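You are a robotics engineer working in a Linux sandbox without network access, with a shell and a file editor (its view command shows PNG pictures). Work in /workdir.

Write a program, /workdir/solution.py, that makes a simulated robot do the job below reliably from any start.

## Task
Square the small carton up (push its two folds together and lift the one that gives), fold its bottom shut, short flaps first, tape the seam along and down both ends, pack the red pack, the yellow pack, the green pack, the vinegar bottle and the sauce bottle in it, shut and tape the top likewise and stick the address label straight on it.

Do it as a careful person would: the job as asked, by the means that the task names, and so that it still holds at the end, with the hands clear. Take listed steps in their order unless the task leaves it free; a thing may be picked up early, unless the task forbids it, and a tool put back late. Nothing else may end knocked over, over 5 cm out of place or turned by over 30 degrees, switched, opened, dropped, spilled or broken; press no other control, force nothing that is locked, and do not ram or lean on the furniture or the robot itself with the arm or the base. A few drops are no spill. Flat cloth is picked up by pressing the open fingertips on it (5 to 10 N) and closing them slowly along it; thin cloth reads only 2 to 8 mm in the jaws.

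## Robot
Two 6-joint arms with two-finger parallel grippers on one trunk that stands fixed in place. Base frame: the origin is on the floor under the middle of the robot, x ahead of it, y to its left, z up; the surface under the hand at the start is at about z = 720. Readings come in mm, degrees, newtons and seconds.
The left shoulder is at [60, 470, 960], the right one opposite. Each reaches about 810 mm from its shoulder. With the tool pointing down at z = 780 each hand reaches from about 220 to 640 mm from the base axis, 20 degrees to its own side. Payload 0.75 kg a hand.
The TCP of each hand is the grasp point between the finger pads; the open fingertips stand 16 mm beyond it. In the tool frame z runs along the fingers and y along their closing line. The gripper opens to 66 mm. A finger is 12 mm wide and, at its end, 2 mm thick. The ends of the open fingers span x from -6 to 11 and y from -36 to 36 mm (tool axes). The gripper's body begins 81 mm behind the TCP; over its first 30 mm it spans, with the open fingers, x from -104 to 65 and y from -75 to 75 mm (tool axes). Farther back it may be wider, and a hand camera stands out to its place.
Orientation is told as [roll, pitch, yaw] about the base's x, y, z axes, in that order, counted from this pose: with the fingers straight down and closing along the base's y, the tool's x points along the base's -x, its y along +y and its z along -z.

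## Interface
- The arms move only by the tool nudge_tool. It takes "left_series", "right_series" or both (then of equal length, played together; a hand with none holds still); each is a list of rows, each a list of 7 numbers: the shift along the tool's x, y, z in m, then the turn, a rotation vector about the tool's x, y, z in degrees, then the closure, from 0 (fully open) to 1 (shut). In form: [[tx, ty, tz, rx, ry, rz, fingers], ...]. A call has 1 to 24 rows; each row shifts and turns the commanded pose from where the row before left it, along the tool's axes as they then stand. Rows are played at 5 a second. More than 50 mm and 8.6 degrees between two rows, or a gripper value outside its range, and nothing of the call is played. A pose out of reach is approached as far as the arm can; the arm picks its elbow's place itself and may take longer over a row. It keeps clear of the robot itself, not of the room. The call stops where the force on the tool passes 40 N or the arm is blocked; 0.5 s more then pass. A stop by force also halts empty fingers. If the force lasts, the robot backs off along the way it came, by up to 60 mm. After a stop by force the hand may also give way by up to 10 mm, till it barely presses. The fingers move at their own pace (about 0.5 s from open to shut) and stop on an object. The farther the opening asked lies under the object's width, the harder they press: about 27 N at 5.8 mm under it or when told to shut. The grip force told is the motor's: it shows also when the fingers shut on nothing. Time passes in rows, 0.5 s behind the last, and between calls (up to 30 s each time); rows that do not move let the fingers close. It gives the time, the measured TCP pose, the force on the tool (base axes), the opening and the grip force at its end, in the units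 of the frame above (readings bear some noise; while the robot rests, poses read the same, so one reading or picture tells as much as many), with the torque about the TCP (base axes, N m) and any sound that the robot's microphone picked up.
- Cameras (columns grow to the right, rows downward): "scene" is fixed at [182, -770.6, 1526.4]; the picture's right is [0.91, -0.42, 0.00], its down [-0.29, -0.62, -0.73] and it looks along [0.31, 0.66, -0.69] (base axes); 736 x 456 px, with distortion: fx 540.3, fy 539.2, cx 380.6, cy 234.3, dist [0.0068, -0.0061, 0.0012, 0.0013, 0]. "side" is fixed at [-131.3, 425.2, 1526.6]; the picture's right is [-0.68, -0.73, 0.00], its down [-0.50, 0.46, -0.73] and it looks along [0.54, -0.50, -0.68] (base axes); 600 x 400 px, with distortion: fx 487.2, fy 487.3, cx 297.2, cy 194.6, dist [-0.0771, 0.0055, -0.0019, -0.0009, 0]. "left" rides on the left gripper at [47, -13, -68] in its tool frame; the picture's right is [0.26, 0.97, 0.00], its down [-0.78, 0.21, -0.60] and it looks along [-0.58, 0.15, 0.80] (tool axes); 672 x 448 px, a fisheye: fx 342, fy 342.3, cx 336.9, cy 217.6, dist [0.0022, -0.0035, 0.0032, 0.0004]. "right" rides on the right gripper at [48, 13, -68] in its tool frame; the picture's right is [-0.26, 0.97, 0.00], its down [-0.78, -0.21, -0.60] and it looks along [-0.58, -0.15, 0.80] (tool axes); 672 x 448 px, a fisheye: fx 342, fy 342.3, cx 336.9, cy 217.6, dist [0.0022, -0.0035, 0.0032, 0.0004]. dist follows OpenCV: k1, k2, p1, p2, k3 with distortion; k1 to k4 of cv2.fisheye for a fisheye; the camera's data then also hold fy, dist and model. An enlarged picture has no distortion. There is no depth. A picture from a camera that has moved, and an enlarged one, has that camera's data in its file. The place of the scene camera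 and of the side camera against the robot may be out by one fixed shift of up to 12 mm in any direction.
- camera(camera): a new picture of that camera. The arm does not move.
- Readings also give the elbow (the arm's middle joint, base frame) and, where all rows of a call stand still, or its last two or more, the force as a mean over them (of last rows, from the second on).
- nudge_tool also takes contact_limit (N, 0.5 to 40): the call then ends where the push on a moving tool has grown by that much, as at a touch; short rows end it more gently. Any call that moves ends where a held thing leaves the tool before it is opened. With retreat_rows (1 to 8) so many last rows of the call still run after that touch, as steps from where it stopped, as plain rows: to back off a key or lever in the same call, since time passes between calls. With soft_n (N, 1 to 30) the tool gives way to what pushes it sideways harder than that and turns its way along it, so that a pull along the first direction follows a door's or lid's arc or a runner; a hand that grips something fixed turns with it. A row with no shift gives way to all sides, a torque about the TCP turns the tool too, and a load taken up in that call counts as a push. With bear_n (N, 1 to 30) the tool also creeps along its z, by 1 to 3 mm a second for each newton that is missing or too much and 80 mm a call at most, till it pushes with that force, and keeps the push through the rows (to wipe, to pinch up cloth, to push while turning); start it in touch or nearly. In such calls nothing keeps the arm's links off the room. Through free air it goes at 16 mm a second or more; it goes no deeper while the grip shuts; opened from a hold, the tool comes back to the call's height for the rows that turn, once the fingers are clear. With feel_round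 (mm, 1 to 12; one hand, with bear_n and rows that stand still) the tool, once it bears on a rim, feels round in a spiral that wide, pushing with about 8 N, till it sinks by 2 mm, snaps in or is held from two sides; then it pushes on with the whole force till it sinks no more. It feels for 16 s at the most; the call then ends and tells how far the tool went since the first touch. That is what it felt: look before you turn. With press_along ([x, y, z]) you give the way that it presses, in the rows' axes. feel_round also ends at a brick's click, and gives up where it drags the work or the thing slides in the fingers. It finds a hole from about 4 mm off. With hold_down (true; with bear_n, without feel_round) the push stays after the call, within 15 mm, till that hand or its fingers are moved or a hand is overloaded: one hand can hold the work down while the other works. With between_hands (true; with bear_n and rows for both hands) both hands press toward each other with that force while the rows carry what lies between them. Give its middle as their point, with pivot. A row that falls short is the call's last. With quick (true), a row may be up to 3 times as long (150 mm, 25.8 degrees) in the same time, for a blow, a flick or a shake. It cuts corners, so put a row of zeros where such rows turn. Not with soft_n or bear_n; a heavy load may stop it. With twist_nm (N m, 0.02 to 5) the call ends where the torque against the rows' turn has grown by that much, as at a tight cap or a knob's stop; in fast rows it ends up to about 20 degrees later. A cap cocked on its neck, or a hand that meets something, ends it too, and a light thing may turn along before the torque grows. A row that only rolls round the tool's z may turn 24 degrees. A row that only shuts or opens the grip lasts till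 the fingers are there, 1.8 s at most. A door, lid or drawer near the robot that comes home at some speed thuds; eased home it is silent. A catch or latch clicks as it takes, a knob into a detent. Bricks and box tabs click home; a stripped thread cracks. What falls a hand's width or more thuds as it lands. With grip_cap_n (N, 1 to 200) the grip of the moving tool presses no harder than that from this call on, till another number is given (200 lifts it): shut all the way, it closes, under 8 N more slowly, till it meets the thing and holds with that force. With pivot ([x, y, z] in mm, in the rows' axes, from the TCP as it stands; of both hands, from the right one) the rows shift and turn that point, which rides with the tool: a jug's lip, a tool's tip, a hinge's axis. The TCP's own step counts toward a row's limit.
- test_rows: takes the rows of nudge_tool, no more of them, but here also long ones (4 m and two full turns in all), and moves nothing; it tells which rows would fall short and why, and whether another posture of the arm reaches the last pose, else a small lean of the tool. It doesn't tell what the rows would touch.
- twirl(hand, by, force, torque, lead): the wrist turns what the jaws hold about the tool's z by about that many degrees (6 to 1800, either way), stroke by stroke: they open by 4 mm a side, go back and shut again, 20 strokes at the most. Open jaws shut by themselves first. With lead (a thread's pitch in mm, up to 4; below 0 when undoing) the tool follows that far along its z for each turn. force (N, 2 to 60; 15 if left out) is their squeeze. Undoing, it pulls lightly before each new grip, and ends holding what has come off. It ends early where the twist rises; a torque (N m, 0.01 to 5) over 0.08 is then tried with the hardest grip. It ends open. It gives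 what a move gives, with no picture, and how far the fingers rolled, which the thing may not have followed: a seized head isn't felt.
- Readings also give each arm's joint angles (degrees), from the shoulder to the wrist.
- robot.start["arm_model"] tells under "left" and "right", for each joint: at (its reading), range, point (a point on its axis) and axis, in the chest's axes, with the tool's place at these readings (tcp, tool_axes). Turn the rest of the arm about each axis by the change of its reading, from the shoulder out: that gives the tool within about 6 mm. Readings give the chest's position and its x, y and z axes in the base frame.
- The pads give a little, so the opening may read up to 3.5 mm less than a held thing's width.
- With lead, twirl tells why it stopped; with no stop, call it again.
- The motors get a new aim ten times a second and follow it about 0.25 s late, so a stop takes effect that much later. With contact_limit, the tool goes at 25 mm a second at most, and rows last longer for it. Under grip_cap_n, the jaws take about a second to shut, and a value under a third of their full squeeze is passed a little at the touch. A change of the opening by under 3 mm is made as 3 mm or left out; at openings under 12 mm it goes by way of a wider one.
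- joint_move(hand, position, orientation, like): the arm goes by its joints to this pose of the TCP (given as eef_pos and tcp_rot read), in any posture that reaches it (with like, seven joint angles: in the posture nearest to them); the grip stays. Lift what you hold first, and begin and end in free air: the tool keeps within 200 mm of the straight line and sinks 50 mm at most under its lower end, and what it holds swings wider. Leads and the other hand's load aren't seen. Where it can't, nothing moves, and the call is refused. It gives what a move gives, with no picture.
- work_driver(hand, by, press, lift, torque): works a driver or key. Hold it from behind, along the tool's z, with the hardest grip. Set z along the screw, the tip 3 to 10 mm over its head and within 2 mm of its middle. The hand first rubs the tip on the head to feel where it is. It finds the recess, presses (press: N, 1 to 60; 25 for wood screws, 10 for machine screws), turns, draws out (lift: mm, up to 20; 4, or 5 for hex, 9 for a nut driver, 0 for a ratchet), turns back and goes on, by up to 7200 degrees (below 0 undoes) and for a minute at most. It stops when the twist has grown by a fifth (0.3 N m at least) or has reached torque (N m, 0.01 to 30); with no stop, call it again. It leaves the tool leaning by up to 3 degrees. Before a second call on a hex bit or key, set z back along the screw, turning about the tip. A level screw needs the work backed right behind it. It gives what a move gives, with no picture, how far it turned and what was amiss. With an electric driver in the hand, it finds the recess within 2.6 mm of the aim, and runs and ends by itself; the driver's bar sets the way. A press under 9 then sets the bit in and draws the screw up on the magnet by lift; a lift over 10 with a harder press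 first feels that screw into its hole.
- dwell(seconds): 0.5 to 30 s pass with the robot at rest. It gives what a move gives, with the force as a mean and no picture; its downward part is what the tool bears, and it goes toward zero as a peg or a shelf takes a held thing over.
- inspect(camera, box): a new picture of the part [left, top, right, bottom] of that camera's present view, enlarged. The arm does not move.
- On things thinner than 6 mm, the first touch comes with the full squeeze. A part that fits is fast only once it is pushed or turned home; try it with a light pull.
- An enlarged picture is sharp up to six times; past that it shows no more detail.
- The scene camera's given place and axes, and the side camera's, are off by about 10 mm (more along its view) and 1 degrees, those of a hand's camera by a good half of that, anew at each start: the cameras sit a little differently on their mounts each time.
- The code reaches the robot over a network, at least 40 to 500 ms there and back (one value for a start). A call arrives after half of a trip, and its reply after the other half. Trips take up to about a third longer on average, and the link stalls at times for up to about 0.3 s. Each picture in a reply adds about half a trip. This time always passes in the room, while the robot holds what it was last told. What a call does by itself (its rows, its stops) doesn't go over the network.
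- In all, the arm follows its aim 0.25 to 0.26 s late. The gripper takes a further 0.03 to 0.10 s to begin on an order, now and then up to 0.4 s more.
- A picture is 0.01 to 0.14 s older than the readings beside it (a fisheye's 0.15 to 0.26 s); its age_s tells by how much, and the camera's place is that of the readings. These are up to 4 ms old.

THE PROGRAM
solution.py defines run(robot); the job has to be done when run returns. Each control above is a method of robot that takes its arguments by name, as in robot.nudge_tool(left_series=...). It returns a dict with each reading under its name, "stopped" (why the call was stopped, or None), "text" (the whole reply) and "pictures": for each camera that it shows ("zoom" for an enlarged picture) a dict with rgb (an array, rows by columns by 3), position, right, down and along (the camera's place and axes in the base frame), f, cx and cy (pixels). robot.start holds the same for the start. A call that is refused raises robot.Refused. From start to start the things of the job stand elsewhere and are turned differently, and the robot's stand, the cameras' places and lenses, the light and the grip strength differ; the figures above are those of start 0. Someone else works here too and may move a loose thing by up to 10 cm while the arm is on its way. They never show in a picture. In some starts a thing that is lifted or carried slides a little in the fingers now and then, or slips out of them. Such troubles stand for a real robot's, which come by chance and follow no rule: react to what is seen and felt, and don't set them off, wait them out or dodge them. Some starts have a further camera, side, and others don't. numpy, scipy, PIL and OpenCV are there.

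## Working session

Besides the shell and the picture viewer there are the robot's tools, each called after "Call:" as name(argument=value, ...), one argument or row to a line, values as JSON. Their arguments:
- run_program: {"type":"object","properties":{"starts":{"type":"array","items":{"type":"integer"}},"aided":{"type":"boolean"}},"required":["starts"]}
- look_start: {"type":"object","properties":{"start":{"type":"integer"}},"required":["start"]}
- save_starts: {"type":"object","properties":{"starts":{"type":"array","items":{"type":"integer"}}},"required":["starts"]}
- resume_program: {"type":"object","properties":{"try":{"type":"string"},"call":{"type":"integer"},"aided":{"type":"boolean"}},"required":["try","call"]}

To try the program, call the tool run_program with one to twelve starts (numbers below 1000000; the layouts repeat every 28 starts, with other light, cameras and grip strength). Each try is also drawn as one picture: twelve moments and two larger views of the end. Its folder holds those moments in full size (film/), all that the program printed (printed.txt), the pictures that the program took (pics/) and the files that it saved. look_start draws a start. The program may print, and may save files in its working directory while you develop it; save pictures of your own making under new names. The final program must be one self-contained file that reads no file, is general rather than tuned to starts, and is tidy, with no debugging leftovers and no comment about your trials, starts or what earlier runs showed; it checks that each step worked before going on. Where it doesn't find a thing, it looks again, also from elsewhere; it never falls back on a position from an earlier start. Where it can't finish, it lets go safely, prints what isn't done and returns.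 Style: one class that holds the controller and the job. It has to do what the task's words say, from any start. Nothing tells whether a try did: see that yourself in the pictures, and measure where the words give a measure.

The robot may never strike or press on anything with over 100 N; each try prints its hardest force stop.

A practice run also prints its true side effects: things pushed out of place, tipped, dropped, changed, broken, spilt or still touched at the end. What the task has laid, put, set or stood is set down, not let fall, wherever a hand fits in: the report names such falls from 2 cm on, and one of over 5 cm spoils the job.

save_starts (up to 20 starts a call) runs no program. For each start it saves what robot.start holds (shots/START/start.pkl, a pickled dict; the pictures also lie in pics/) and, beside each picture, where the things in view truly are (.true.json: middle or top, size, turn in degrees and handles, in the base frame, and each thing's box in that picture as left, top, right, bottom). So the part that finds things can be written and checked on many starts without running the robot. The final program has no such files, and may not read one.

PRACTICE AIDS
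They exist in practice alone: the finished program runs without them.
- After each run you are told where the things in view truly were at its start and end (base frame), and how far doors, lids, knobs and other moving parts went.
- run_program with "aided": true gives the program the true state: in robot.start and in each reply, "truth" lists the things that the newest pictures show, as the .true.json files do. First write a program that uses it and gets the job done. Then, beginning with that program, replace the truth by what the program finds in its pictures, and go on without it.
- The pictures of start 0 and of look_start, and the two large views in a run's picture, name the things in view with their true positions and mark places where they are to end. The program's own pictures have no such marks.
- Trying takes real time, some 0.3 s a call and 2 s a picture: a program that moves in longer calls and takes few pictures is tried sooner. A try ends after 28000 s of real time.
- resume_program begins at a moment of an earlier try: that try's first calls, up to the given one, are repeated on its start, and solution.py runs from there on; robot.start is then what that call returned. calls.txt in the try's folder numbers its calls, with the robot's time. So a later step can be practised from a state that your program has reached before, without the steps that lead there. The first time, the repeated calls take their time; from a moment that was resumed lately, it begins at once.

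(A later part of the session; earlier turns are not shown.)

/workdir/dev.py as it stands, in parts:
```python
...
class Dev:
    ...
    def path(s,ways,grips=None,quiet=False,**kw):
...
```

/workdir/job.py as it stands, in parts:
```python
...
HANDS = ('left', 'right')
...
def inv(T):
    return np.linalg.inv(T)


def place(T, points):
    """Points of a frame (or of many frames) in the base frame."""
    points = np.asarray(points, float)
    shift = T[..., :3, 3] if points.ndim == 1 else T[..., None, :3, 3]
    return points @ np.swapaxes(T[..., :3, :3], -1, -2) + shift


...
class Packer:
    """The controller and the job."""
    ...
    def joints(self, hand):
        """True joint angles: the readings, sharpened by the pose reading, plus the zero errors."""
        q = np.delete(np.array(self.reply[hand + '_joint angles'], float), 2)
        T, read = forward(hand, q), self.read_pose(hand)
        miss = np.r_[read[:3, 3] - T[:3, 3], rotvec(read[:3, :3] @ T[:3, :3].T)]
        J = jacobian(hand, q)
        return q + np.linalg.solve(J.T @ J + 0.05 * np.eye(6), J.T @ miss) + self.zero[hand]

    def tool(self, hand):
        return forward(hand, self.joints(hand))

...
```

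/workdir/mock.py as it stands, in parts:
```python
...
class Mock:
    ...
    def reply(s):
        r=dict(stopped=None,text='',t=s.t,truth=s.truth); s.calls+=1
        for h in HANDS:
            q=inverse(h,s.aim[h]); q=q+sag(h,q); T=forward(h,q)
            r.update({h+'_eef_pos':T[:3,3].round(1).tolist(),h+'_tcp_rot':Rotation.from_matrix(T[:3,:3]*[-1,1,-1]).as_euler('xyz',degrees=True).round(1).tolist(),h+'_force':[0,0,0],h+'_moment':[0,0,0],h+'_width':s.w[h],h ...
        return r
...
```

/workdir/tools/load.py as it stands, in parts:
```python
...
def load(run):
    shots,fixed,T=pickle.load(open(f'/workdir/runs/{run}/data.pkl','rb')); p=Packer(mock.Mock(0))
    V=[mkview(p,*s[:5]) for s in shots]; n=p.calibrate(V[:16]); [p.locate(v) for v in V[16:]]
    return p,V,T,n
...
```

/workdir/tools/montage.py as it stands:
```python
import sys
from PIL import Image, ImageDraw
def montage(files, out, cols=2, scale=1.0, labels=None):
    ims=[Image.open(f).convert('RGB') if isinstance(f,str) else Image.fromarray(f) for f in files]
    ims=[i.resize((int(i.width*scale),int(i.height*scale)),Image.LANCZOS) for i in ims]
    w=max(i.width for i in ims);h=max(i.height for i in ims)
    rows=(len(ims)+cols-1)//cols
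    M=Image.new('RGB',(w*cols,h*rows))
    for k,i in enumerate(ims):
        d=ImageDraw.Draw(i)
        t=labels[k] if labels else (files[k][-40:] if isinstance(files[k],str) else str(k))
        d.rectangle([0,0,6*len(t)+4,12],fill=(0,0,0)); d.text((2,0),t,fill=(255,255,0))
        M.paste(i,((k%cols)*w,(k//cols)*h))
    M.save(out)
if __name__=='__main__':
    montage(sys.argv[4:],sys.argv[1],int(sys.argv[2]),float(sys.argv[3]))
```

Call:
run_program(
  starts=[0,2,5,7,8,12],
  aided=true,
)

```text
start 0: the program ran to its end; ended at 258 s after 126 calls; force stops 0; side effects: none; picture: runs/100_start0/film.png
truly, at the start (base frame, mm): small carton middle [460.0, -76.0, 722.0], turned -87.0 degrees; red pack middle [355.0, 174.0, 782.0], turned -14.0 degrees; small carton inside top [398.0, -80.0, 798.0], turned -87.0 degrees; yellow pack middle [370.0, 247.0, 782.0], turned -11.0 degrees; green pack middle [384.0, 321.0, 782.0], turned -8.0 degrees; vinegar bottle middle [454.0, 185.0, 772.0], turned -11.0 degrees; sauce bottle middle [472.0, 274.0, 772.0], turned -11.0 degrees; address label middle [460.0, -409.0, 795.0], turned -84.0 degrees; small carton left bottom flap middle [356.0, -47.0, 728.0], turned to 0.0 degrees (shut 90.0, open 0.0); small carton front bottom flap middle [354.0, -82.0, 722.0], turned to 0.0 degrees (shut 90.0, open 0.0); small carton back bottom flap middle [363.0, -232.0, 731.0], turned to 0.0 degrees (shut 90.0, open 0.0); small carton left wall middle [458.0, -41.0, 728.0], turned to 2.0 degrees (shut 90.0, open 0.0); small carton right bottom flap middle [369.0, -267.0, 724.0], turned to -0.0 degrees (shut 90.0, open 0.0); sampler tray middle [409.0, 240.0, 727.0], turned -11.0 degrees; small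 carton back wall middle [469.0, -226.0, 731.0], turned to 178.0 degrees (shut 90.0, open 0.0); small carton left top flap middle [560.0, -35.0, 728.0], turned to 0.0 degrees (shut 90.0, open 0.0)
truly, at the end (base frame, mm): small carton middle [361.0, -215.0, 722.0], turned -85.0 degrees; red pack middle [355.0, 174.0, 782.0], turned -14.0 degrees; small carton inside top [299.0, -221.0, 798.0], turned -85.0 degrees; yellow pack middle [370.0, 247.0, 782.0], turned -11.0 degrees; green pack middle [384.0, 321.0, 782.0], turned -8.0 degrees; vinegar bottle middle [454.0, 185.0, 772.0], turned -11.0 degrees; sauce bottle middle [472.0, 274.0, 772.0], turned -11.0 degrees; address label middle [460.0, -409.0, 795.0], turned -84.0 degrees; small carton left wall middle [351.0, -102.0, 799.0], turned to 91.8 degrees (shut 90.0, open 0.0); small carton right wall middle [370.0, -324.0, 799.0], turned to 91.8 degrees (shut 90.0, open 0.0); small carton left bottom flap middle [249.0, -110.0, 799.0], turned to 0.2 degrees (shut 90.0, open 0.0); small carton right bottom flap middle [268.0, -333.0, 799.0], turned to 0.0 degrees (shut 90.0, open 0.0); small carton back wall middle [360.0, -211.0, 875.0], turned to 88.2 degrees (shut 90.0, open 0.0); small carton right top flap middle [472.0, -316.0, 799.0], turned to -0.0 degrees (shut 90.0, open 0.0); small carton left top flap middle [453.0, -93.0, 799.0], turned to 0.0 degrees (shut 90.0, open 0.0); small carton back bottom flap middle [254.0, -220.0, 875.0], turned to 0.0 degrees (shut 90.0, open 0.0)
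truly, parts that move: small carton left bottom flap turns from 90 (shut) to 0 (open) degrees: 0 at the start, 0 to 0.3 on the way, 0.2 at the end; small carton front bottom flap turns from 90 (shut) to 0 (open) degrees: 0 at the start, 0 to 0.1 on the way, 0.1 at the end; small carton back bottom flap turns from 90 (shut) to 0 (open) degrees: 0 at the start, 0 to 0 on the way, 0 at the end; small carton left wall turns from 90 (shut) to 0 (open) degrees: 2 at the start, 2 to 135 on the way, 91.8 at the end; small carton right bottom flap turns from 90 (shut) to 0 (open) degrees: -0 at the start, -0 to -0 on the way, 0 at the end; small carton back wall turns from 90 (shut) to 0 (open) degrees: 178 at the start, 45 to 178 on the way, 88.2 at the end; small carton left top flap turns from 90 (shut) to 0 (open) degrees: 0 at the start, 0 to 0 on the way, 0 at the end; bench scale tare button slides from 0 (shut) to 2 (open) mm: -0 at the start, -0 to -0 on the way, -0 at the end

start 2: the program ran to its end; ended at 134 s after 84 calls; force stops 1, the hardest at 40 N; side effects: sampler right is still touched; sampler back is still touched; sampler left is still touched; picture: runs/100_start2/film.png
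truly, at the start (base frame, mm): small carton middle [447.0, -24.0, 722.0], turned -80.0 degrees; red pack middle [625.0, 317.0, 782.0], turned 148.0 degrees; small carton inside top [386.0, -35.0, 798.0], turned -80.0 degrees; yellow pack middle [589.0, 252.0, 782.0], turned 151.0 degrees; green pack middle [553.0, 186.0, 782.0], turned 154.0 degrees; vinegar bottle middle [528.0, 337.0, 772.0], turned 151.0 degrees; sauce bottle middle [484.0, 258.0, 772.0], turned 151.0 degrees; address label middle [553.0, -359.0, 795.0], turned -77.0 degrees; small carton left bottom flap middle [340.0, -8.0, 728.0], turned to 0.0 degrees (shut 90.0, open 0.0); small carton front bottom flap middle [343.0, -43.0, 722.0], turned to 0.0 degrees (shut 90.0, open 0.0); small carton back bottom flap middle [369.0, -191.0, 731.0], turned to 0.0 degrees (shut 90.0, open 0.0); small carton left wall middle [441.0, 10.0, 728.0], turned to 2.0 degrees (shut 90.0, open 0.0); small carton back wall middle [473.0, -172.0, 731.0], turned to 178.0 degrees (shut 90.0, open 0.0); small carton right bottom flap middle [379.0, -224.0, 724.0], turned to -0.0 degrees (shut 90.0, open 0.0); small carton right wall middle [480.0, -207.0, 724.0], turned to 2.0 degrees (shut 90.0, open 0.0); small carton left top flap middle [542.0, 28.0, 728.0], turned to 0.0 degrees (shut 90.0, open 0.0)
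truly, at the end (base frame, mm): small carton middle [401.0, -65.0, 727.0], turned -80.0 degrees; red pack middle [625.0, 317.0, 782.0], turned 148.0 degrees; small carton inside top [340.0, -74.0, 805.0], turned -80.0 degrees; yellow pack middle [589.0, 252.0, 782.0], turned 151.0 degrees; green pack middle [553.0, 186.0, 782.0], turned 154.0 degrees; vinegar bottle middle [528.0, 337.0, 772.0], turned 151.0 degrees; sauce bottle middle [484.0, 258.0, 772.0], turned 151.0 degrees; address label middle [553.0, -359.0, 795.0], turned -77.0 degrees; small carton left wall middle [392.0, -14.0, 773.0], turned to 35.9 degrees (shut 90.0, open 0.0); small carton right wall middle [432.0, -233.0, 778.0], turned to 35.9 degrees (shut 90.0, open 0.0); small carton left bottom flap middle [291.0, -33.0, 774.0], turned to 0.1 degrees (shut 90.0, open 0.0); small carton back wall middle [424.0, -181.0, 824.0], turned to 144.1 degrees (shut 90.0, open 0.0); small carton right bottom flap middle [332.0, -251.0, 779.0], turned to -0.0 degrees (shut 90.0, open 0.0); small carton back bottom flap middle [319.0, -201.0, 825.0], turned to 0.0 degrees (shut 90.0, open 0.0); small carton front bottom flap middle [296.0, -85.0, 729.0], turned to 0.1 degrees (shut 90.0, open 0.0); small carton right top flap middle [533.0, -214.0, 777.0], turned to 0.0 degrees (shut 90.0, open 0.0)
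truly, parts that move: small carton left bottom flap turns from 90 (shut) to 0 (open) degrees: 0 at the start, 0 to 0.3 on the way, 0.1 at the end; small carton front bottom flap turns from 90 (shut) to 0 (open) degrees: 0 at the start, 0 to 0.1 on the way, 0.1 at the end; small carton back bottom flap turns from 90 (shut) to 0 (open) degrees: 0 at the start, 0 to 0 on the way, 0 at the end; small carton left wall turns from 90 (shut) to 0 (open) degrees: 2 at the start, 2 to 36.5 on the way, 35.9 at the end; small carton back wall turns from 90 (shut) to 0 (open) degrees: 178 at the start, 143.5 to 178 on the way, 144.1 at the end; small carton right bottom flap turns from 90 (shut) to 0 (open) degrees: -0 at the start, -0 to -0 on the way, -0 at the end; small carton right wall turns from 90 (shut) to 0 (open) degrees: 2 at the start, 2 to 36.5 on the way, 35.9 at the end; small carton left top flap turns from 90 (shut) to 0 (open) degrees: 0 at the start, 0 to 0 on the way, 0 at the end

start 5: the program ran to its end; ended at 627 s after 349 calls; force stops 0; side effects: none; picture: runs/100_start5/film.png
truly, at the start (base frame, mm): small carton middle [375.0, -38.0, 722.0], turned -95.0 degrees; red pack middle [297.0, 286.0, 782.0], turned -91.0 degrees; small carton inside top [314.0, -32.0, 798.0], turned -95.0 degrees; yellow pack middle [372.0, 289.0, 782.0], turned -88.0 degrees; green pack middle [447.0, 291.0, 782.0], turned -85.0 degrees; vinegar bottle middle [330.0, 192.0, 772.0], turned -88.0 degrees; sauce bottle middle [420.0, 195.0, 772.0], turned -88.0 degrees; address label middle [337.0, -377.0, 795.0], turned -80.0 degrees; small carton left wall middle [379.0, -3.0, 728.0], turned to 2.0 degrees (shut 90.0, open 0.0);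 small carton left bottom flap middle [277.0, 7.0, 728.0], turned to 0.0 degrees (shut 90.0, open 0.0); small carton front bottom flap middle [270.0, -28.0, 722.0], turned to 0.0 degrees (shut 90.0, open 0.0); small carton back wall middle [362.0, -187.0, 731.0], turned to 178.0 degrees (shut 90.0, open 0.0); small carton left top flap middle [481.0, -12.0, 728.0], turned to 0.0 degrees (shut 90.0, open 0.0); small carton front top flap middle [481.0, -48.0, 722.0], turned to 0.0 degrees (shut 90.0, open 0.0); small carton back bottom flap middle [256.0, -177.0, 731.0], turned to 0.0 degrees (shut 90.0, open 0.0); small carton back top flap middle [468.0, -197.0, 731.0], turned to 0.0 degrees (shut 90.0, open 0.0)
truly, at the end (base frame, mm): small carton middle [419.0, -75.0, 790.0], turned -41.0 degrees; red pack middle [297.0, 286.0, 782.0], turned -91.0 degrees; small carton inside top [368.0, -133.0, 728.0], turned -41.0 degrees; yellow pack middle [372.0, 289.0, 782.0], turned -88.0 degrees; green pack middle [447.0, 291.0, 782.0], turned -85.0 degrees; vinegar bottle middle [330.0, 192.0, 772.0], turned -88.0 degrees; sauce bottle middle [420.0, 195.0, 772.0], turned -88.0 degrees; address label middle [337.0, -377.0, 795.0], turned -80.0 degrees; small carton right top flap middle [453.0, -207.0, 892.0], turned to 0.0 degrees (shut 90.0, open 0.0); small carton left top flap middle [284.0, -60.0, 892.0], turned to 0.2 degrees (shut 90.0, open 0.0); small carton front top flap middle [418.0, -75.0, 896.0], turned to 1.3 degrees (shut 90.0, open 0.0); small carton back top flap middle [319.0, -191.0, 896.0], turned to 0.4 degrees (shut 90.0, open 0.0); small carton left wall middle [284.0, -59.0, 790.0], turned to 89.5 degrees (shut 90.0, open 0.0); small carton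 right wall middle [453.0, -207.0, 790.0], turned to 89.5 degrees (shut 90.0, open 0.0); small carton back wall middle [318.0, -191.0, 790.0], turned to 90.5 degrees (shut 90.0, open 0.0); small carton left bottom flap middle [313.0, -84.0, 725.0], turned to 89.8 degrees (shut 90.0, open 0.0)
truly, parts that move: small carton left wall turns from 90 (shut) to 0 (open) degrees: 2 at the start, 2 to 135 on the way, 89.5 at the end; small carton left bottom flap turns from 90 (shut) to 0 (open) degrees: 0 at the start, 0 to 98.6 on the way, 89.8 at the end; small carton front bottom flap turns from 90 (shut) to 0 (open) degrees: 0 at the start, 0 to 90.3 on the way, 90.1 at the end; small carton back wall turns from 90 (shut) to 0 (open) degrees: 178 at the start, 45 to 178 on the way, 90.5 at the end; small carton left top flap turns from 90 (shut) to 0 (open) degrees: 0 at the start, 0 to 0.2 on the way, 0.2 at the end; small carton front top flap turns from 90 (shut) to 0 (open) degrees: 0 at the start, 0 to 1.4 on the way, 1.3 at the end; small carton back bottom flap turns from 90 (shut) to 0 (open) degrees: 0 at the start, 0 to 90.3 on the way, 90.1 at the end; small carton back top flap turns from 90 (shut) to 0 (open) degrees: 0 at the start, 0 to 4.1 on the way, 0.4 at the end

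start 7: the program ran to its end; ended at 1366 s after 943 calls; force stops 0; side effects: none; picture: runs/100_start7/film.png
truly, at the start (base frame, mm): small carton middle [363.0, -38.0, 722.0], turned -64.0 degrees; red pack middle [360.0, 336.0, 782.0], turned -92.0 degrees; small carton inside top [307.0, -65.0, 798.0], turned -64.0 degrees; yellow pack middle [435.0, 338.0, 782.0], turned -89.0 degrees; green pack middle [510.0, 340.0, 782.0], turned -86.0 degrees; vinegar bottle middle [392.0, 242.0, 772.0], turned -89.0 degrees; sauce bottle middle [482.0, 244.0, 772.0], turned -89.0 degrees; address label middle [455.0, -364.0, 795.0], turned -87.0 degrees; small carton left bottom flap middle [255.0, -50.0, 728.0], turned to 0.0 degrees (shut 90.0, open 0.0); small carton left wall middle [347.0, -6.0, 728.0], turned to 2.0 degrees (shut 90.0, open 0.0); small carton front bottom flap middle [267.0, -84.0, 722.0], turned to 0.0 degrees (shut 90.0, open 0.0); small carton left top flap middle [439.0, 39.0, 728.0], turned to 0.0 degrees (shut 90.0, open 0.0); small carton back bottom flap middle [332.0, -219.0, 731.0], turned to 0.0 degrees (shut 90.0, open 0.0); small carton back wall middle [428.0, -172.0, 731.0], turned to 178.0 degrees (shut 90.0, open 0.0); small carton front top flap middle [458.0, 9.0, 722.0], turned to 0.0 degrees (shut 90.0, open 0.0); sampler tray middle [436.0, 298.0, 727.0], turned -89.0 degrees
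truly, at the end (base frame, mm): small carton middle [422.0, -80.0, 790.0], turned -42.0 degrees; red pack middle [327.0, -111.0, 783.0], turned -138.0 degrees; small carton inside top [370.0, -137.0, 728.0], turned -42.0 degrees; yellow pack middle [367.0, -147.0, 780.0], turned -132.0 degrees; green pack middle [408.0, -179.0, 783.0], turned 53.0 degrees; vinegar bottle middle [395.0, -83.0, 769.0], turned 48.0 degrees; sauce bottle middle [420.0, -111.0, 771.0], turned 20.0 degrees; address label middle [398.0, -116.0, 860.0], turned 48.0 degrees; small carton back top flap middle [348.0, -169.0, 858.0], turned to 90.1 degrees (shut 90.0, open 0.0); small carton right top flap middle [426.0, -189.0, 854.0], turned to 89.9 degrees (shut 90.0, open 0.0); small carton back wall middle [323.0, -197.0, 790.0], turned to 92.1 degrees (shut 90.0, open 0.0); small carton front top flap middle [396.0, -108.0, 858.0], turned to 90.2 degrees (shut 90.0, open 0.0); small carton left top flap middle [318.0, -88.0, 854.0], turned to 89.9 degrees (shut 90.0, open 0.0); label feeder middle [481.0, -362.0, 757.0], turned -87.0 degrees; sampler tray middle [436.0, 298.0, 727.0], turned -89.0 degrees; small carton back bottom flap middle [348.0, -169.0, 722.0], turned to 90.0 degrees (shut 90.0, open 0.0)
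truly, parts that move: small carton left bottom flap turns from 90 (shut) to 0 (open) degrees: 0 at the start, 0 to 100.2 on the way, 89.7 at the end; small carton left wall turns from 90 (shut) to 0 (open) degrees: 2 at the start, 2 to 135 on the way, 87.9 at the end; small carton front bottom flap turns from 90 (shut) to 0 (open) degrees: 0 at the start, 0 to 90.3 on the way, 90 at the end; small carton left top flap turns from 90 (shut) to 0 (open) degrees: 0 at the start, 0 to 99.2 on the way, 89.9 at the end; small carton back bottom flap turns from 90 (shut) to 0 (open) degrees: 0 at the start, 0 to 90.3 on the way, 90 at the end; small carton back wall turns from 90 (shut) to 0 (open) degrees: 178 at the start, 45 to 178 on the way, 92.1 at the end; small carton front top flap turns from 90 (shut) to 0 (open) degrees: 0 at the start, 0 to 90.3 on the way, 90.2 at the end; small carton back top flap turns from 90 (shut) to 0 (open) degrees: 0 at the start, -0.9 to 90.3 on the way, 90.1 at the end

start 8: the program ran to its end; ended at 135 s after 66 calls; force stops 1, the hardest at 42 N; side effects: mini green is still touched; post label feed is still touched; post label is still touched; picture: runs/100_start8/film.png
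truly, at the start (base frame, mm): small carton middle [384.0, -130.0, 722.0], turned -91.0 degrees; red pack middle [413.0, 198.0, 782.0], turned 138.0 degrees; small carton inside top [322.0, -129.0, 798.0], turned -91.0 degrees; yellow pack middle [365.0, 140.0, 782.0], turned 141.0 degrees; green pack middle [318.0, 81.0, 782.0], turned 144.0 degrees; vinegar bottle middle [320.0, 234.0, 772.0], turned 141.0 degrees; sauce bottle middle [263.0, 165.0, 772.0], turned 141.0 degrees; address label middle [387.0, -463.0, 795.0], turned -94.0 degrees; sampler tray middle [334.0, 165.0, 727.0], turned 141.0 degrees; small carton back wall middle [383.0, -280.0, 731.0], turned to 178.0 degrees (shut 90.0, open 0.0); small carton back bottom flap middle [276.0, -278.0, 731.0], turned to 0.0 degrees (shut 90.0, open 0.0); small carton left wall middle [385.0, -95.0, 728.0], turned to 2.0 degrees (shut 90.0, open 0.0); small carton front bottom flap middle [278.0, -129.0, 722.0], turned to 0.0 degrees (shut 90.0, open 0.0); small carton right bottom flap middle [280.0, -314.0, 724.0], turned to -0.0 degrees (shut 90.0, open 0.0); small carton back top flap middle [489.0, -281.0, 731.0], turned to 0.0 degrees (shut 90.0, open 0.0); small carton left bottom flap middle [282.0, -93.0, 728.0], turned to 0.0 degrees (shut 90.0, open 0.0)
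truly, at the end (base frame, mm): small carton middle [349.0, -130.0, 722.0], turned -91.0 degrees; red pack middle [413.0, 198.0, 782.0], turned 138.0 degrees; small carton inside top [287.0, -128.0, 798.0], turned -91.0 degrees; yellow pack middle [365.0, 140.0, 782.0], turned 141.0 degrees; green pack middle [318.0, 81.0, 782.0], turned 144.0 degrees; vinegar bottle middle [320.0, 234.0, 772.0], turned 141.0 degrees; sauce bottle middle [263.0, 165.0, 772.0], turned 141.0 degrees; address label middle [387.0, -463.0, 795.0], turned -94.0 degrees; small carton right wall middle [345.0, -315.0, 724.0], turned to 2.0 degrees (shut 90.0, open 0.0); small carton left wall middle [350.0, -95.0, 728.0], turned to 2.0 degrees (shut 90.0, open 0.0); small carton back wall middle [346.0, -279.0, 731.0], turned to 178.0 degrees (shut 90.0, open 0.0); label feeder middle [413.0, -465.0, 757.0], turned -94.0 degrees; small carton left top flap middle [452.0, -97.0, 728.0], turned to 0.0 degrees (shut 90.0, open 0.0); small carton right bottom flap middle [243.0, -312.0, 724.0], turned to 0.0 degrees (shut 90.0, open 0.0); small carton left bottom flap middle [247.0, -92.0, 728.0], turned to 0.2 degrees (shut 90.0, open 0.0); small carton back top flap middle [452.0, -282.0, 731.0], turned to 0.0 degrees (shut 90.0, open 0.0)
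truly, parts that move: small carton back wall turns from 90 (shut) to 0 (open) degrees: 178 at the start, 178 to 178 on the way, 178 at the end; small carton back bottom flap turns from 90 (shut) to 0 (open) degrees: 0 at the start, 0 to 0 on the way, 0 at the end; small carton left wall turns from 90 (shut) to 0 (open) degrees: 2 at the start, 2 to 2 on the way, 2 at the end; small carton front bottom flap turns from 90 (shut) to 0 (open) degrees: 0 at the start, 0 to 0.1 on the way, 0.1 at the end; small carton right bottom flap turns from 90 (shut) to 0 (open) degrees: -0 at the start, -0 to -0 on the way, 0 at the end; small carton back top flap turns from 90 (shut) to 0 (open) degrees: 0 at the start, 0 to 0 on the way, 0 at the end; small carton left bottom flap turns from 90 (shut) to 0 (open) degrees: 0 at the start, 0 to 0.2 on the way, 0.2 at the end; bench scale tare button slides from 0 (shut) to 2 (open) mm: -0 at the start, -0 to -0 on the way, -0 at the end

start 12: the program ran to its end; ended at 197 s after 107 calls; force stops 0; side effects: none; picture: runs/100_start12/film.png
truly, at the start (base frame, mm): small carton middle [363.0, -131.0, 722.0], turned -68.0 degrees; red pack middle [285.0, 213.0, 782.0], turned -61.0 degrees; small carton inside top [306.0, -154.0, 798.0], turned -68.0 degrees; yellow pack middle [348.0, 252.0, 782.0], turned -58.0 degrees; green pack middle [412.0, 292.0, 782.0], turned -55.0 degrees; vinegar bottle middle [360.0, 148.0, 772.0], turned -58.0 degrees; sauce bottle middle [437.0, 195.0, 772.0], turned -58.0 degrees; address label middle [467.0, -456.0, 795.0], turned -92.0 degrees; small carton left wall middle [350.0, -98.0, 728.0], turned to 2.0 degrees (shut 90.0, open 0.0); sampler tray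 middle [369.0, 218.0, 727.0], turned -58.0 degrees; small carton left bottom flap middle [255.0, -136.0, 728.0], turned to 0.0 degrees (shut 90.0, open 0.0); small carton front bottom flap middle [265.0, -170.0, 722.0], turned to 0.0 degrees (shut 90.0, open 0.0); small carton left top flap middle [446.0, -60.0, 728.0], turned to 0.0 degrees (shut 90.0, open 0.0); small carton front top flap middle [462.0, -91.0, 722.0], turned to 0.0 degrees (shut 90.0, open 0.0); small carton back wall middle [419.0, -270.0, 731.0], turned to 178.0 degrees (shut 90.0, open 0.0); small carton back bottom flap middle [320.0, -309.0, 731.0], turned to 0.0 degrees (shut 90.0, open 0.0)
truly, at the end (base frame, mm): small carton middle [363.0, -258.0, 722.0], turned -81.0 degrees; red pack middle [285.0, 213.0, 782.0], turned -61.0 degrees; small carton inside top [301.0, -267.0, 798.0], turned -81.0 degrees; yellow pack middle [348.0, 252.0, 782.0], turned -58.0 degrees; green pack middle [412.0, 292.0, 782.0], turned -55.0 degrees; vinegar bottle middle [360.0, 148.0, 772.0], turned -58.0 degrees; sauce bottle middle [437.0, 195.0, 772.0], turned -58.0 degrees; address label middle [467.0, -456.0, 795.0], turned -92.0 degrees; small carton right wall middle [379.0, -366.0, 799.0], turned to 91.7 degrees (shut 90.0, open 0.0); small carton left wall middle [346.0, -145.0, 799.0], turned to 91.7 degrees (shut 90.0, open 0.0); small carton left bottom flap middle [244.0, -160.0, 799.0], turned to 0.0 degrees (shut 90.0, open 0.0); small carton right bottom flap middle [278.0, -382.0, 799.0], turned to 0.0 degrees (shut 90.0, open 0.0); small carton back wall middle [362.0, -253.0, 875.0], turned to 88.3 degrees (shut 90.0, open 0.0); small carton right top flap middle [481.0, -351.0,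 799.0], turned to -0.0 degrees (shut 90.0, open 0.0); small carton left top flap middle [447.0, -129.0, 799.0], turned to 0.0 degrees (shut 90.0, open 0.0); small carton back bottom flap middle [257.0, -269.0, 875.0], turned to 0.0 degrees (shut 90.0, open 0.0)
truly, parts that move: small carton left wall turns from 90 (shut) to 0 (open) degrees: 2 at the start, 2 to 135 on the way, 91.7 at the end; small carton left bottom flap turns from 90 (shut) to 0 (open) degrees: 0 at the start, 0 to 0 on the way, 0 at the end; small carton front bottom flap turns from 90 (shut) to 0 (open) degrees: 0 at the start, 0 to 0.3 on the way, 0.3 at the end; small carton left top flap turns from 90 (shut) to 0 (open) degrees: 0 at the start, 0 to 0 on the way, 0 at the end; small carton front top flap turns from 90 (shut) to 0 (open) degrees: 0 at the start, 0 to 0 on the way, 0 at the end; small carton back wall turns from 90 (shut) to 0 (open) degrees: 178 at the start, 45 to 178 on the way, 88.3 at the end; small carton back bottom flap turns from 90 (shut) to 0 (open) degrees: 0 at the start, 0 to 0 on the way, 0 at the end; bench scale tare button slides from 0 (shut) to 2 (open) mm: -0 at the start, -0 to -0 on the way, -0 at the end
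```

```bash
cd /workdir; for s in 0 12 2 8 5; do echo "#### $s"; grep -v '^      ' runs/100_start$s/log.txt | sed -n '/== 1/,$p' | tail -$([ $s = 5 ] && echo 7 || echo 11) | cut -c1-190; done
```

```text
#### 0
    numbers, support = fit_outline(best_views(views, corners), shape, np.r_[spread, loose])
  File "/workdir/job.py", line 580, in fit_outline
    zip(*[edge_evidence(view, shape(now), changes, reach) for view in views]))
  File "/workdir/job.py", line 540, in edge_evidence
    rgb, uv, normal = cross_sections(view, view['image'], points, unit(corners[b] - corners[a]), reach)
  File "/workdir/job.py", line 301, in cross_sections
    return np.mean([sample(image, spots + k * way[:, None]) for k in (-1.5, 0, 1.5)], axis=0), uv, normal
  File "/workdir/job.py", line 281, in sample
    values = cv2.remap(image, flat, None, cv2.INTER_LINEAR, borderValue=(np.nan,) * 4)
cv2.error: OpenCV(4.12.0) /io/opencv/modules/imgproc/src/imgwarp.cpp:1703: error: (-215:Assertion failed) !_map1.empty() in function 'remap'

#### 12
    numbers, support = fit_outline(best_views(views, corners), shape, np.r_[spread, loose])
  File "/workdir/job.py", line 580, in fit_outline
    zip(*[edge_evidence(view, shape(now), changes, reach) for view in views]))
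  File "/workdir/job.py", line 540, in edge_evidence
    rgb, uv, normal = cross_sections(view, view['image'], points, unit(corners[b] - corners[a]), reach)
  File "/workdir/job.py", line 301, in cross_sections
    return np.mean([sample(image, spots + k * way[:, None]) for k in (-1.5, 0, 1.5)], axis=0), uv, normal
  File "/workdir/job.py", line 281, in sample
    values = cv2.remap(image, flat, None, cv2.INTER_LINEAR, borderValue=(np.nan,) * 4)
cv2.error: OpenCV(4.12.0) /io/opencv/modules/imgproc/src/imgwarp.cpp:1703: error: (-215:Assertion failed) !_map1.empty() in function 'remap'

#### 2
== 1 squaring the carton up call 41 t 47 cpu 35
plan 24 [ 398.7 -112.6] -81 {'left': (0, 150, np.int64(-1)), 'right': (0, 150, np.int64(-1))}
   saw flat carton [46, 47] 0.41 at [ 455 -107  717] -81 moved [-2.6 -4.2 -1.6] 0.1 err [-3.9 -9.1 -2.6] -0.6
   saw flat carton [56, 57] 0.42 at [ 400 -112  720] -79 moved [1.4 0.7 1. ] 1.6 err [-2.1 -3.2  0. ] -1.1
plan 33 [ 400.1 -111.8] -79 {'left': (-25, 150, np.int64(-1)), 'right': (-25, 150, np.int64(-1))}
   saw flat carton [61, 62] 0.43 at [ 404 -114  721] -80 moved [ 3.5 -2.4  1. ] -0.9 err [ 2.6 -5.3  1.1] -2.0
   STOP 84 stopped in row 5 (left hand): the force on the tool passed its limit at 40 N (the readings are from after the stop); the commanded pose is n
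   at call 84 in drive < follow < move < open_sleeve < open_sleeve < square_up
GIVEN UP squaring the carton up a move ended early (stopped in row 5 (left hand): the force on the tool passed its limit at 40 N (the readings are from after the stop); the commanded pose is
FAILED squaring the carton up
#### 8
== 1 squaring the carton up call 41 t 58 cpu 35
plan 4 [ 342.3 -204. ] -90 {'left': (-45, 150, np.int64(-1)), 'right': (-45, 150, np.int64(-1))}
   saw flat carton [48, 49] 0.32 at [ 379 -205  715] -89 moved [-3.2 -1.2 -2.2] 1.1 err [-5.9 -0.4 -5.1] 1.8
   saw flat carton [58, 59] 0.43 at [ 345 -205  716] -91 moved [ 2.7 -0.7 -1.3] -0.4 err [-3.1  0.3 -4.2] 0.3
plan -2 [ 345.  -204.7] -91 {'left': (0, 150, np.int64(1)), 'right': (0, 150, np.int64(-1))}
   saw flat carton [64, 65] 0.45 at [ 343 -206  718] -90 moved [-2.2 -1.5  2.5] 1.1 err [-6.7 -1.2 -1.7] 1.3
   STOP 66 stopped in row 5 (right hand): the force on the tool passed its limit at 42 N (the readings are from after the stop); the commanded pose is 
   at call 66 in drive < follow < move < settle < open_sleeve < open_sleeve < square_up
GIVEN UP squaring the carton up a move ended early (stopped in row 5 (right hand): the force on the tool passed its limit at 42 N (the readings are from after the stop); the commanded pose i
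FAILED squaring the carton up
#### 5
   saw box [325, 326] 0.32 at [391 -81 800] -49 moved [ 0.  -3.2  1.6] 1.1 err [ 4.6  3.2 -0.4] 0.1 sh 1 [-4 -2  1  0 90 90 90 90] | bbf:90 fbf:90 ftf:1 lbf:90 lw:90 rw:90
carry [ 370. -130.  -41.] -90 10 {'left': (58, 0.0, -90.0, np.int64(-1)), 'right': (54, 0, 25, np.int64(1))}
   saw box [330, 331] 0.28 at [394 -80 800] -51 moved [3.1 0.6 0.7] -2.2 err [7.7 3.8 0.3] -2.1 sh 1 [-5 -3  2  0 90 90 90 90] | fbf:90 ftf:1 lbf:90 lw:90 rbf:90 rw:90
   SHORT 349 left hand out of reach, approached as far as the arm can row 11 (row 11: the arm can't take that pose from this posture; short by 14.0 mm and 4.0 degrees)
   at call 349 in drive < swing < travel < look < look_for < carry < roll_box < stand_box < <lambda>
GIVEN UP turning the carton upright a move ended early (out of reach)
FAILED turning the carton upright
```

View /workdir/runs/100_start7/film.png

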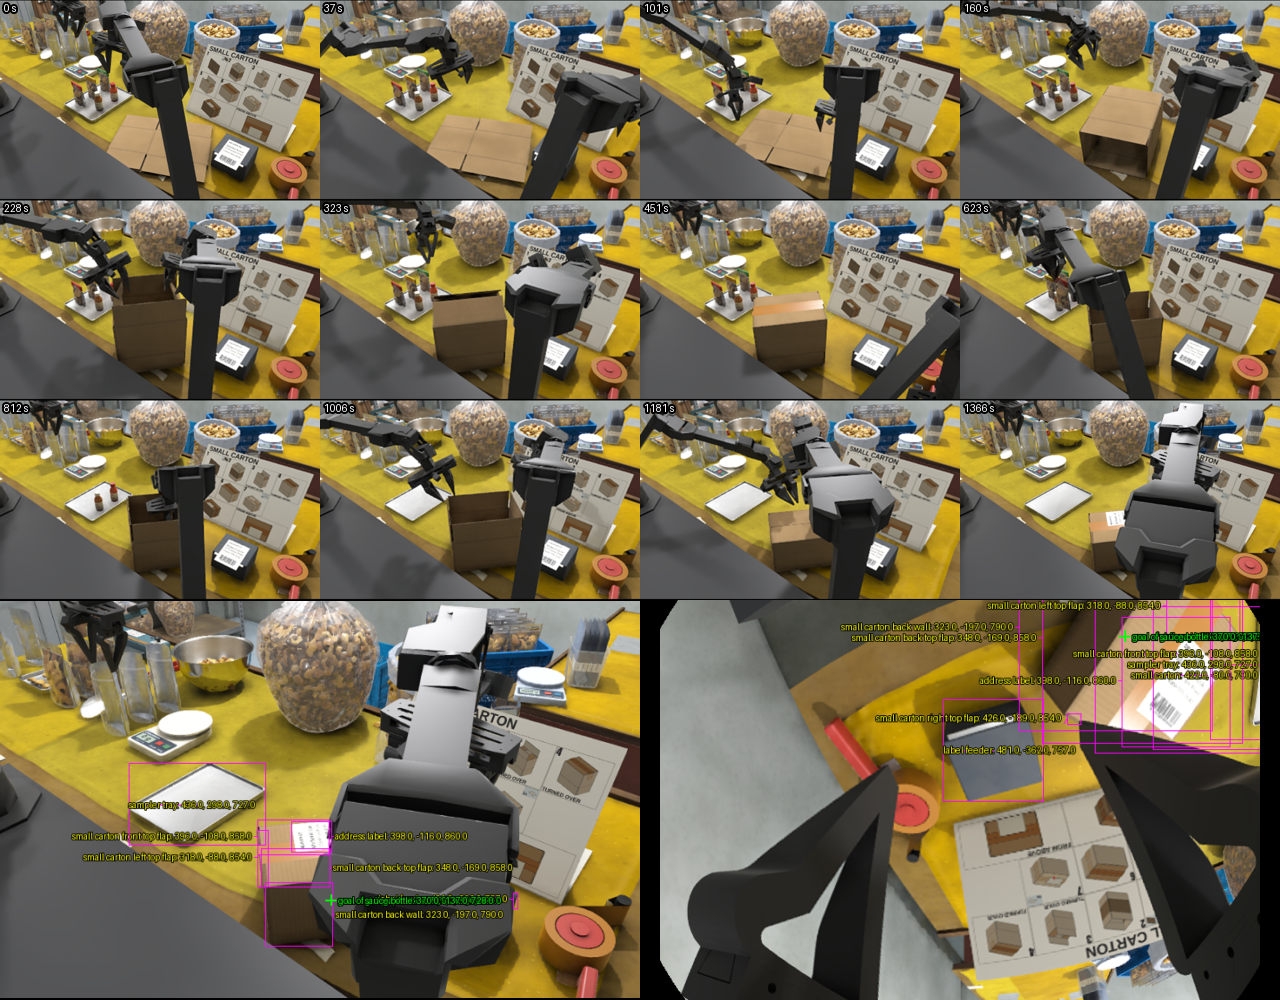

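```bash
cd /workdir; for s in 0 2 5 7 8 12; do d=runs/100_start$s; echo $s $(stat -c %y $d/s0.pkl | cut -c12-19) $(stat -c %y $d/s1.pkl | cut -c12-19) $(stat -c %y $d/log.txt | cut -c12-19) $(stat -c %y $d/film.png | cut -c12-19); done; grep '^==' runs/100_start7/log.txt; grep '^      ' runs/100_start2/log.txt | tail -6; grep -A12 'Traceback' runs/100_start0/log.txt | grep -o 'in [a-z_]*$' | tr '\n' ' '; python3 tools/montage.py view/m.png 2 1 runs/100_start2/film/11* runs/100_start8/film/11*
```

```text
0 12:09:33 12:12:04 12:15:28 00:00:00
2 12:10:08 12:12:28 12:13:41 00:00:00
5 12:09:34 12:12:03 12:22:30 00:00:00
7 12:10:08 12:12:26 12:35:12 00:00:00
8 12:09:33 12:12:09 12:13:15 00:00:00
12 12:09:33 12:11:48 12:14:12 00:00:00
== 0 finding the things call 0 t 0 cpu 1
== 1 squaring the carton up call 41 t 44 cpu 35
== 2 standing it bottom up call 100 t 160 cpu 43
== 3 folding the bottom call 128 t 209 cpu 52
== 4 taping the bottom call 209 t 324 cpu 55
== 5 turning the carton upright call 297 t 459 cpu 59
== 6 packing the red pack call 352 t 563 cpu 82
== 7 packing the yellow pack call 413 t 645 cpu 84
== 8 packing the green pack call 481 t 730 cpu 86
== 9 packing the vinegar bottle call 553 t 821 cpu 88
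== 10 packing the sauce bottle call 624 t 916 cpu 91
== 11 folding the top call 689 t 1003 cpu 93
== 12 taping the top call 769 t 1114 cpu 96
== 13 sticking the label on call 851 t 1242 cpu 100
== 14 drawing the hands clear call 942 t 1363 cpu 103
== end call 943 t 1366 cpu 103
      77 touch l e[-1.2 -1.   0.5] F[-7 -3  2] r e[0.6 0.4 0.3] F[ 3 -3  3] | lw:2 rw:2 c[388, -39, 722] -78 0
      78 2 l e[-1.  -1.1  0.6] F[-16  -4   3] r e[0.2 0.2 0.5] F[10 -1  1] | lw:2 rw:2 c[388, -39, 722] -78 0
      80 8 l e[-0.2 -0.3  0.6] F[-27  -2  11] r e[-0.1 -3.  -0.2] F[22  1 -1] | lw:8 rw:8 c[388, -41, 722] -79 0
      81 15 l e[-2.6  0.8  0.4] F[-32  -5   8] r e[-2.8 -2.2  1.8] F[19  3  0] | lw:16 rw:16 c[389, -42, 722] -79 0
      82 24 l e[-3.3  4.1  0.3] F[-32  -7   9] r e[-4.8  0.   4.7] F[18 -1  2] | lw:26 rw:26 c[393, -49, 722] -79 0
      83 34 l e[-2.9  7.6 -0.4] F[-23  -5   6] r e[-4.8  0.6  4.8] F[10  0  1] | lw:36 rw:36 c[399, -62, 722] -79 0
in run in run in go in attempt 
```

View /workdir/view/m.png

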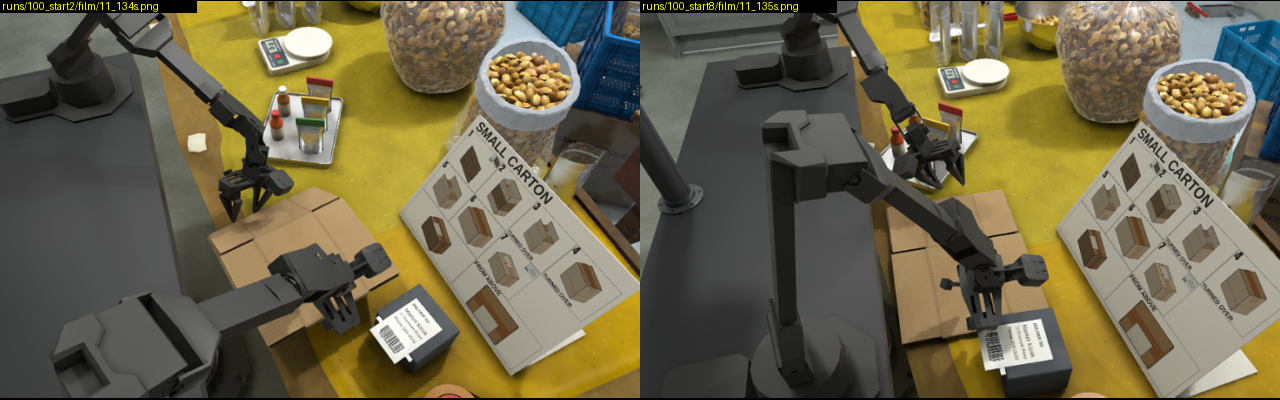

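```bash
cd /workdir; ls runs/100_start2; tail -2 runs/100_start2/calls.txt | cut -c1-300; python3 - <<'E'
import sys; sys.path.insert(0,'/workdir')
from dv import *
for s in (2,5):
    p=Packer.__new__(Packer); p.__dict__.update(pickle.load(open(f'/workdir/runs/100_start{s}/sx.pkl','rb')))
    print(p.reply['text'][:900]); print({h:p.joints(h) for h in HANDS})
    if s==2:
        F=p.things['flat carton']; print(F[:3,:3].T@p.reply['left_force'], place(inv(F)@p.tool('left'),[(-2,33,16),(-2,-33,16)]))
E
grep '^      ' runs/100_start0/log.txt | sed -n 1,11p | cut -c1-120;  grep '^      ' runs/100_start7/log.txt | sed -n 5,10p | cut -c1-120; grep '^      ' runs/100_start5/log.txt | sed -n 5,10p | cut -c1-120; grep '^      ' runs/100_start12/log.txt | sed -n 5,10p | cut -c1-120; grep -h plan runs/100_start{0,5,7,12}/log.txt | cut -c1-120
```

```text
calls.txt
film
film.png
log.txt
pics
printed.txt
s0.pkl
s1.pkl
solution.py
sx.pkl
views.pkl
83 132.6 s nudge_tool
84 134.0 s nudge_tool
t: 134.0
left_eef_pos: [348.7, 36.4, 762.8]
left_tcp_rot: [-32.7, -8.3, -52.6]
left_force: [1.5, -1.0, 2.0]
left_moment: [0.14, -0.02, 0.08]
left_width: 65.5
left_gripper_force: 0.0
left_joint angles: [44.1, 48.6, 0.0, 79.3, 41.1, 57.1, -35.5]
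left_elbow: [249.9, 286.0, 1112.7]
right_eef_pos: [413.9, -263.9, 848.7]
right_tcp_rot: [13.0, -4.5, 15.7]
right_force: [1.0, -3.1, 2.5]
right_moment: [-0.08, 0.08, 0.01]
right_width: 65.9
right_gripper_force: 0.0
right_joint angles: [24.3, 17.9, 0.0, 110.0, 16.8, 46.9, -2.9]
right_elbow: [196.2, -408.8, 1227.2]
left joints allow a turn about the tool's z of: [140.0, -210.0]
right joints allow a turn about the tool's z of: [170.0, -170.0]
chest position: [-0.1, -0.2, 960.2]
chest axes: [[1.0, -0.0001, 0.0], [0.0001, 1.0, 0.0], [0.0, 0.0, 1.0]]
stops so far: 1, the hardest at 40 N
stopped in row 5 (left hand): the force on the tool passed its limit 
{'left': array([ 46.8,  49.2,  78.9,  35.4,  55.2, -35.8]), 'right': array([ 22.9,  18.2, 109.8,  19. ,  49.2,   1.1])}
[1.2 1.3 2. ] [[-158.7  -15.1    0.3]
 [-141.9  -71.5   30.2]]
t: 626.6
left_eef_pos: [360.9, 57.1, 1055.0]
left_tcp_rot: [-65.6, -7.0, 33.0]
left_force: [0.4, 0.4, -2.8]
left_moment: [-0.15, -0.06, -0.02]
left_width: 66.0
left_gripper_force: 0.1
left_joint angles: [53.9, -0.7, 0.0, 115.1, -3.5, -0.1, 85.9]
left_elbow: [93.0, 425.1, 1261.0]
left hand out of reach, approached as far as the arm can: row 11 (row 11: the arm can't take that pose from this posture; short by 14.0 mm and 4.0 degrees)
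right_eef_pos: [431.6, -216.1, 1090.1]
right_tcp_rot: [17.2, -32.3, 90.4]
right_force: [5.7, 1.9, 3.3]
right_moment: [0.03, 0.07, 0.08]
right_width: 0.0
right_gripper_force: 22.7
right_joint angles: [19.5, 20.1, 0.0, 64.2, 36.1, 101.1, -70.5]
right_elbow: [209.9, -416.9, 1221.1]
left joints allow a turn about the tool's z of: [360.0, -260.0]
right joints allow a turn about the tool's z of: [240.0, -100.0]
chest position: [0.0, 0.1, 960.1]
chest axes: [[1.0, 0.
{'left': array([ 54.9,  -0.3, 115.2,  -7.5,  -1. ,  89.5]), 'right': array([ 19.7,  20.3,  64.2,  36.6,  99.1, -70.1])}
      98 touch l e[0.3 1.5 2.7] F[-7 -3  4] r e[-1.   2.   1.7] F[ 3 -3  2] | lw:2 c[351, -68, 722] -86 0
      99 2 l e[0.4 1.5 2.6] F[-12  -2   4] r e[-1.1  2.2  1.7] F[10 -2  2] | lw:2 c[351, -68, 722] -85 0
      101 8 l e[0.3 2.  2.2] F[-31  -4   9] r e[-2.  -0.6  1.8] F[22  3 -1] | lw:8 c[350, -70, 722] -86 0
      102 15 l e[-1.3  3.2  2.1] F[-35  -7  11] r e[-3.3  0.2  2. ] F[22  3  1] | lw:15 c[352, -72, 722] -86 0
      103 24 l e[-2.6  6.5  1.7] F[-30  -5   9] r e[-5.8 -0.6  4.5] F[18 -1  2] | lw:25 c[354, -79, 722] -87 0
      104 34 l e[-2.4  7.4 -0.2] F[-20  -4   3] r e[-6.4  3.7  6.2] F[12  0  2] | lw:36 c[357, -92, 722] -86 0
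      105 46 l e[ 0.   0.3 -0.7] F[-11  -2  -1] r e[-4.5  2.8  5.6] F[ 6 -1  0] | lw:49 c[354, -115, 723] -85 0
      106 60 l e[-2.1  0.1 -1.9] F[ 0  2 -3] r e[-2.7  1.9  3.4] F[ 3  0 -2] | lw:61 c[354, -143, 725] -85 1
      107 74 l e[-4.4  0.5 -2.4] F[-3  0  0] r e[-0.3  2.4  3.4] F[ 3  0 -1] | lw:73 c[356, -173, 727] -85 1
      108 88 l e[-2.6  2.  -2.7] F[-6 -2  1] r e[0.6 3.1 3.8] F[ 2  0 -3] | lw:88 c[360, -211, 727] -86 2
      113 135 l e[-2.5  0.9 -3.8] F[3 3 0] r e[-5.3  1.9  7.4] F[ 3 -4 12] | lw:135 c[361, -211, 722] -85 0
      82 24 l e[-3.7  2.  -0. ] F[-24  -2   8] r e[-5.2  0.3  2.7] F[16 -1  0] | lw:25 c[371, 10, 722] -69 0
      83 34 l e[-5.   3.8 -0.5] F[-22  -1  10] r e[-7.7  1.1  4. ] F[10  0  0] | lw:36 c[376, -1, 723] -69 0
      84 46 l e[-4.2  4.2 -1. ] F[-12   0   1] r e[-6.1  1.1  3.6] F[7 0 1] | lw:49 c[384, -22, 724] -69 1
      85 60 l e[-2.9  0.1 -0.7] F[-2  1  0] r e[-3.6  0.6  0.8] F[ 3  1 -2] | lw:63 c[391, -51, 726] -68 2
      86 74 l e[-5.6 -0.4 -2.5] F[-4  0  1] r e[1.1 1.3 0.7] F[ 3  1 -2] | lw:73 c[401, -79, 727] -69 2
      87 88 l e[-2.7  0.3 -2.2] F[-6  0  1] r e[3.1 1.5 0.3] F[ 2  1 -2] | lw:88 c[416, -114, 727] -68 3
      84 24 l e[-5.7  3.1  0.2] F[-26  -4   9] r e[-6.1 -1.5  4.1] F[14  2  1] | lw:25 c[408, -29, 722] -86 0
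      85 34 l e[-4.9  2.7 -0.4] F[-21  -4   6] r e[-7.2  3.   6.5] F[10  1  2] | lw:37 c[411, -43, 723] -85 0
      86 46 l e[-4.6  2.3 -0.7] F[-14  -4   2] r e[-7.4 -0.1  5.7] F[6 0 1] | lw:50 c[412, -64, 723] -86 1
      87 60 l e[-0.7 -2.8 -1.1] F[-7 -4  0] r e[-2.9  0.   2.6] F[ 3  1 -1] | lw:63 c[412, -97, 725] -85 2
      88 74 l e[-2.1 -1.6 -1.3] F[-6 -2  1] r e[0.9 1.9 2.6] F[ 2  1 -1] | lw:75 c[418, -128, 728] -85 2
      89 88 l e[-4.4  2.2 -2.2] F[-6 -1  1] r e[2.  2.  4.4] F[ 3 -1  0] | lw:88 c[425, -161, 729] -85 2
      84 24 l e[-2.1  6.9  1.8] F[-31  -4   7] r e[-5.3 -1.   4.2] F[18 -3  3] | lw:25 rw:25 c[348, -120, 722] -83 0
      85 34 l e[-1.8  8.2 -0. ] F[-20  -1   3] r e[-5.3  0.3  5.1] F[10 -1  1] | lw:36 rw:36 c[351, -134, 722] -83 0
      86 46 l e[ 0.6  2.9 -0.1] F[-11  -1   0] r e[-4.1  1.1  5.2] F[ 6  1 -1] | lw:49 rw:49 c[351, -157, 723] -82 1
      87 60 l e[-0.1  0.  -1.7] F[ 2  3 -4] r e[-3.  -0.4  2.2] F[ 4  0 -1] | lw:62 rw:62 c[352, -186, 724] -81 1
      88 74 l e[-3.2  2.1 -2.4] F[-3  1 -1] r e[1.3 0.7 2.5] F[ 2  0 -2] | lw:73 rw:73 c[357, -216, 726] -82 1
      89 88 l e[-2.8  2.4 -1. ] F[-7 -2  1] r e[0.7 0.3 3.1] F[ 3  0 -2] | lw:88 rw:88 c[361, -252, 728] -82 2
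plan 23 [ 385.2 -138.8] -87 {'left': (-45, 150, np.int64(-1)), 'right': (-45, 150, np.int64(-1))}
plan 30 [ 350.2 -144.6] -85 {'left': (-25, 150, np.int64(-1)), 'right': (-25, 150, np.int64(-1))}
plan 27 [ 357.2 -144.7] -86 {'left': (-25, 150, np.int64(-1)), 'right': (-25, 150, np.int64(-1))}
plan 11 [413. -94.] -82 {'left': (25, 150, np.int64(1)), 'right': (25, 150, np.int64(-1))}
plan 7 [417.3 -92.3] -85 {'left': (25, 150, np.int64(1)), 'right': (25, 150, np.int64(-1))}
plan 21 [385.6 -38.4] -70 {'left': (-45, 150, np.int64(-1)), 'right': (-45, 150, np.int64(-1))}
plan 14 [389.6 -47.7] -68 {'left': (-25, 150, np.int64(-1)), 'right': (-25, 150, np.int64(-1))}
plan 20 [ 340.5 -176.4] -86 {'left': (0, 150, np.int64(-1)), 'right': (0, 150, np.int64(-1))}
plan 22 [ 353.  -182.6] -81 {'left': (-25, 150, np.int64(-1)), 'right': (-25, 150, np.int64(-1))}
```

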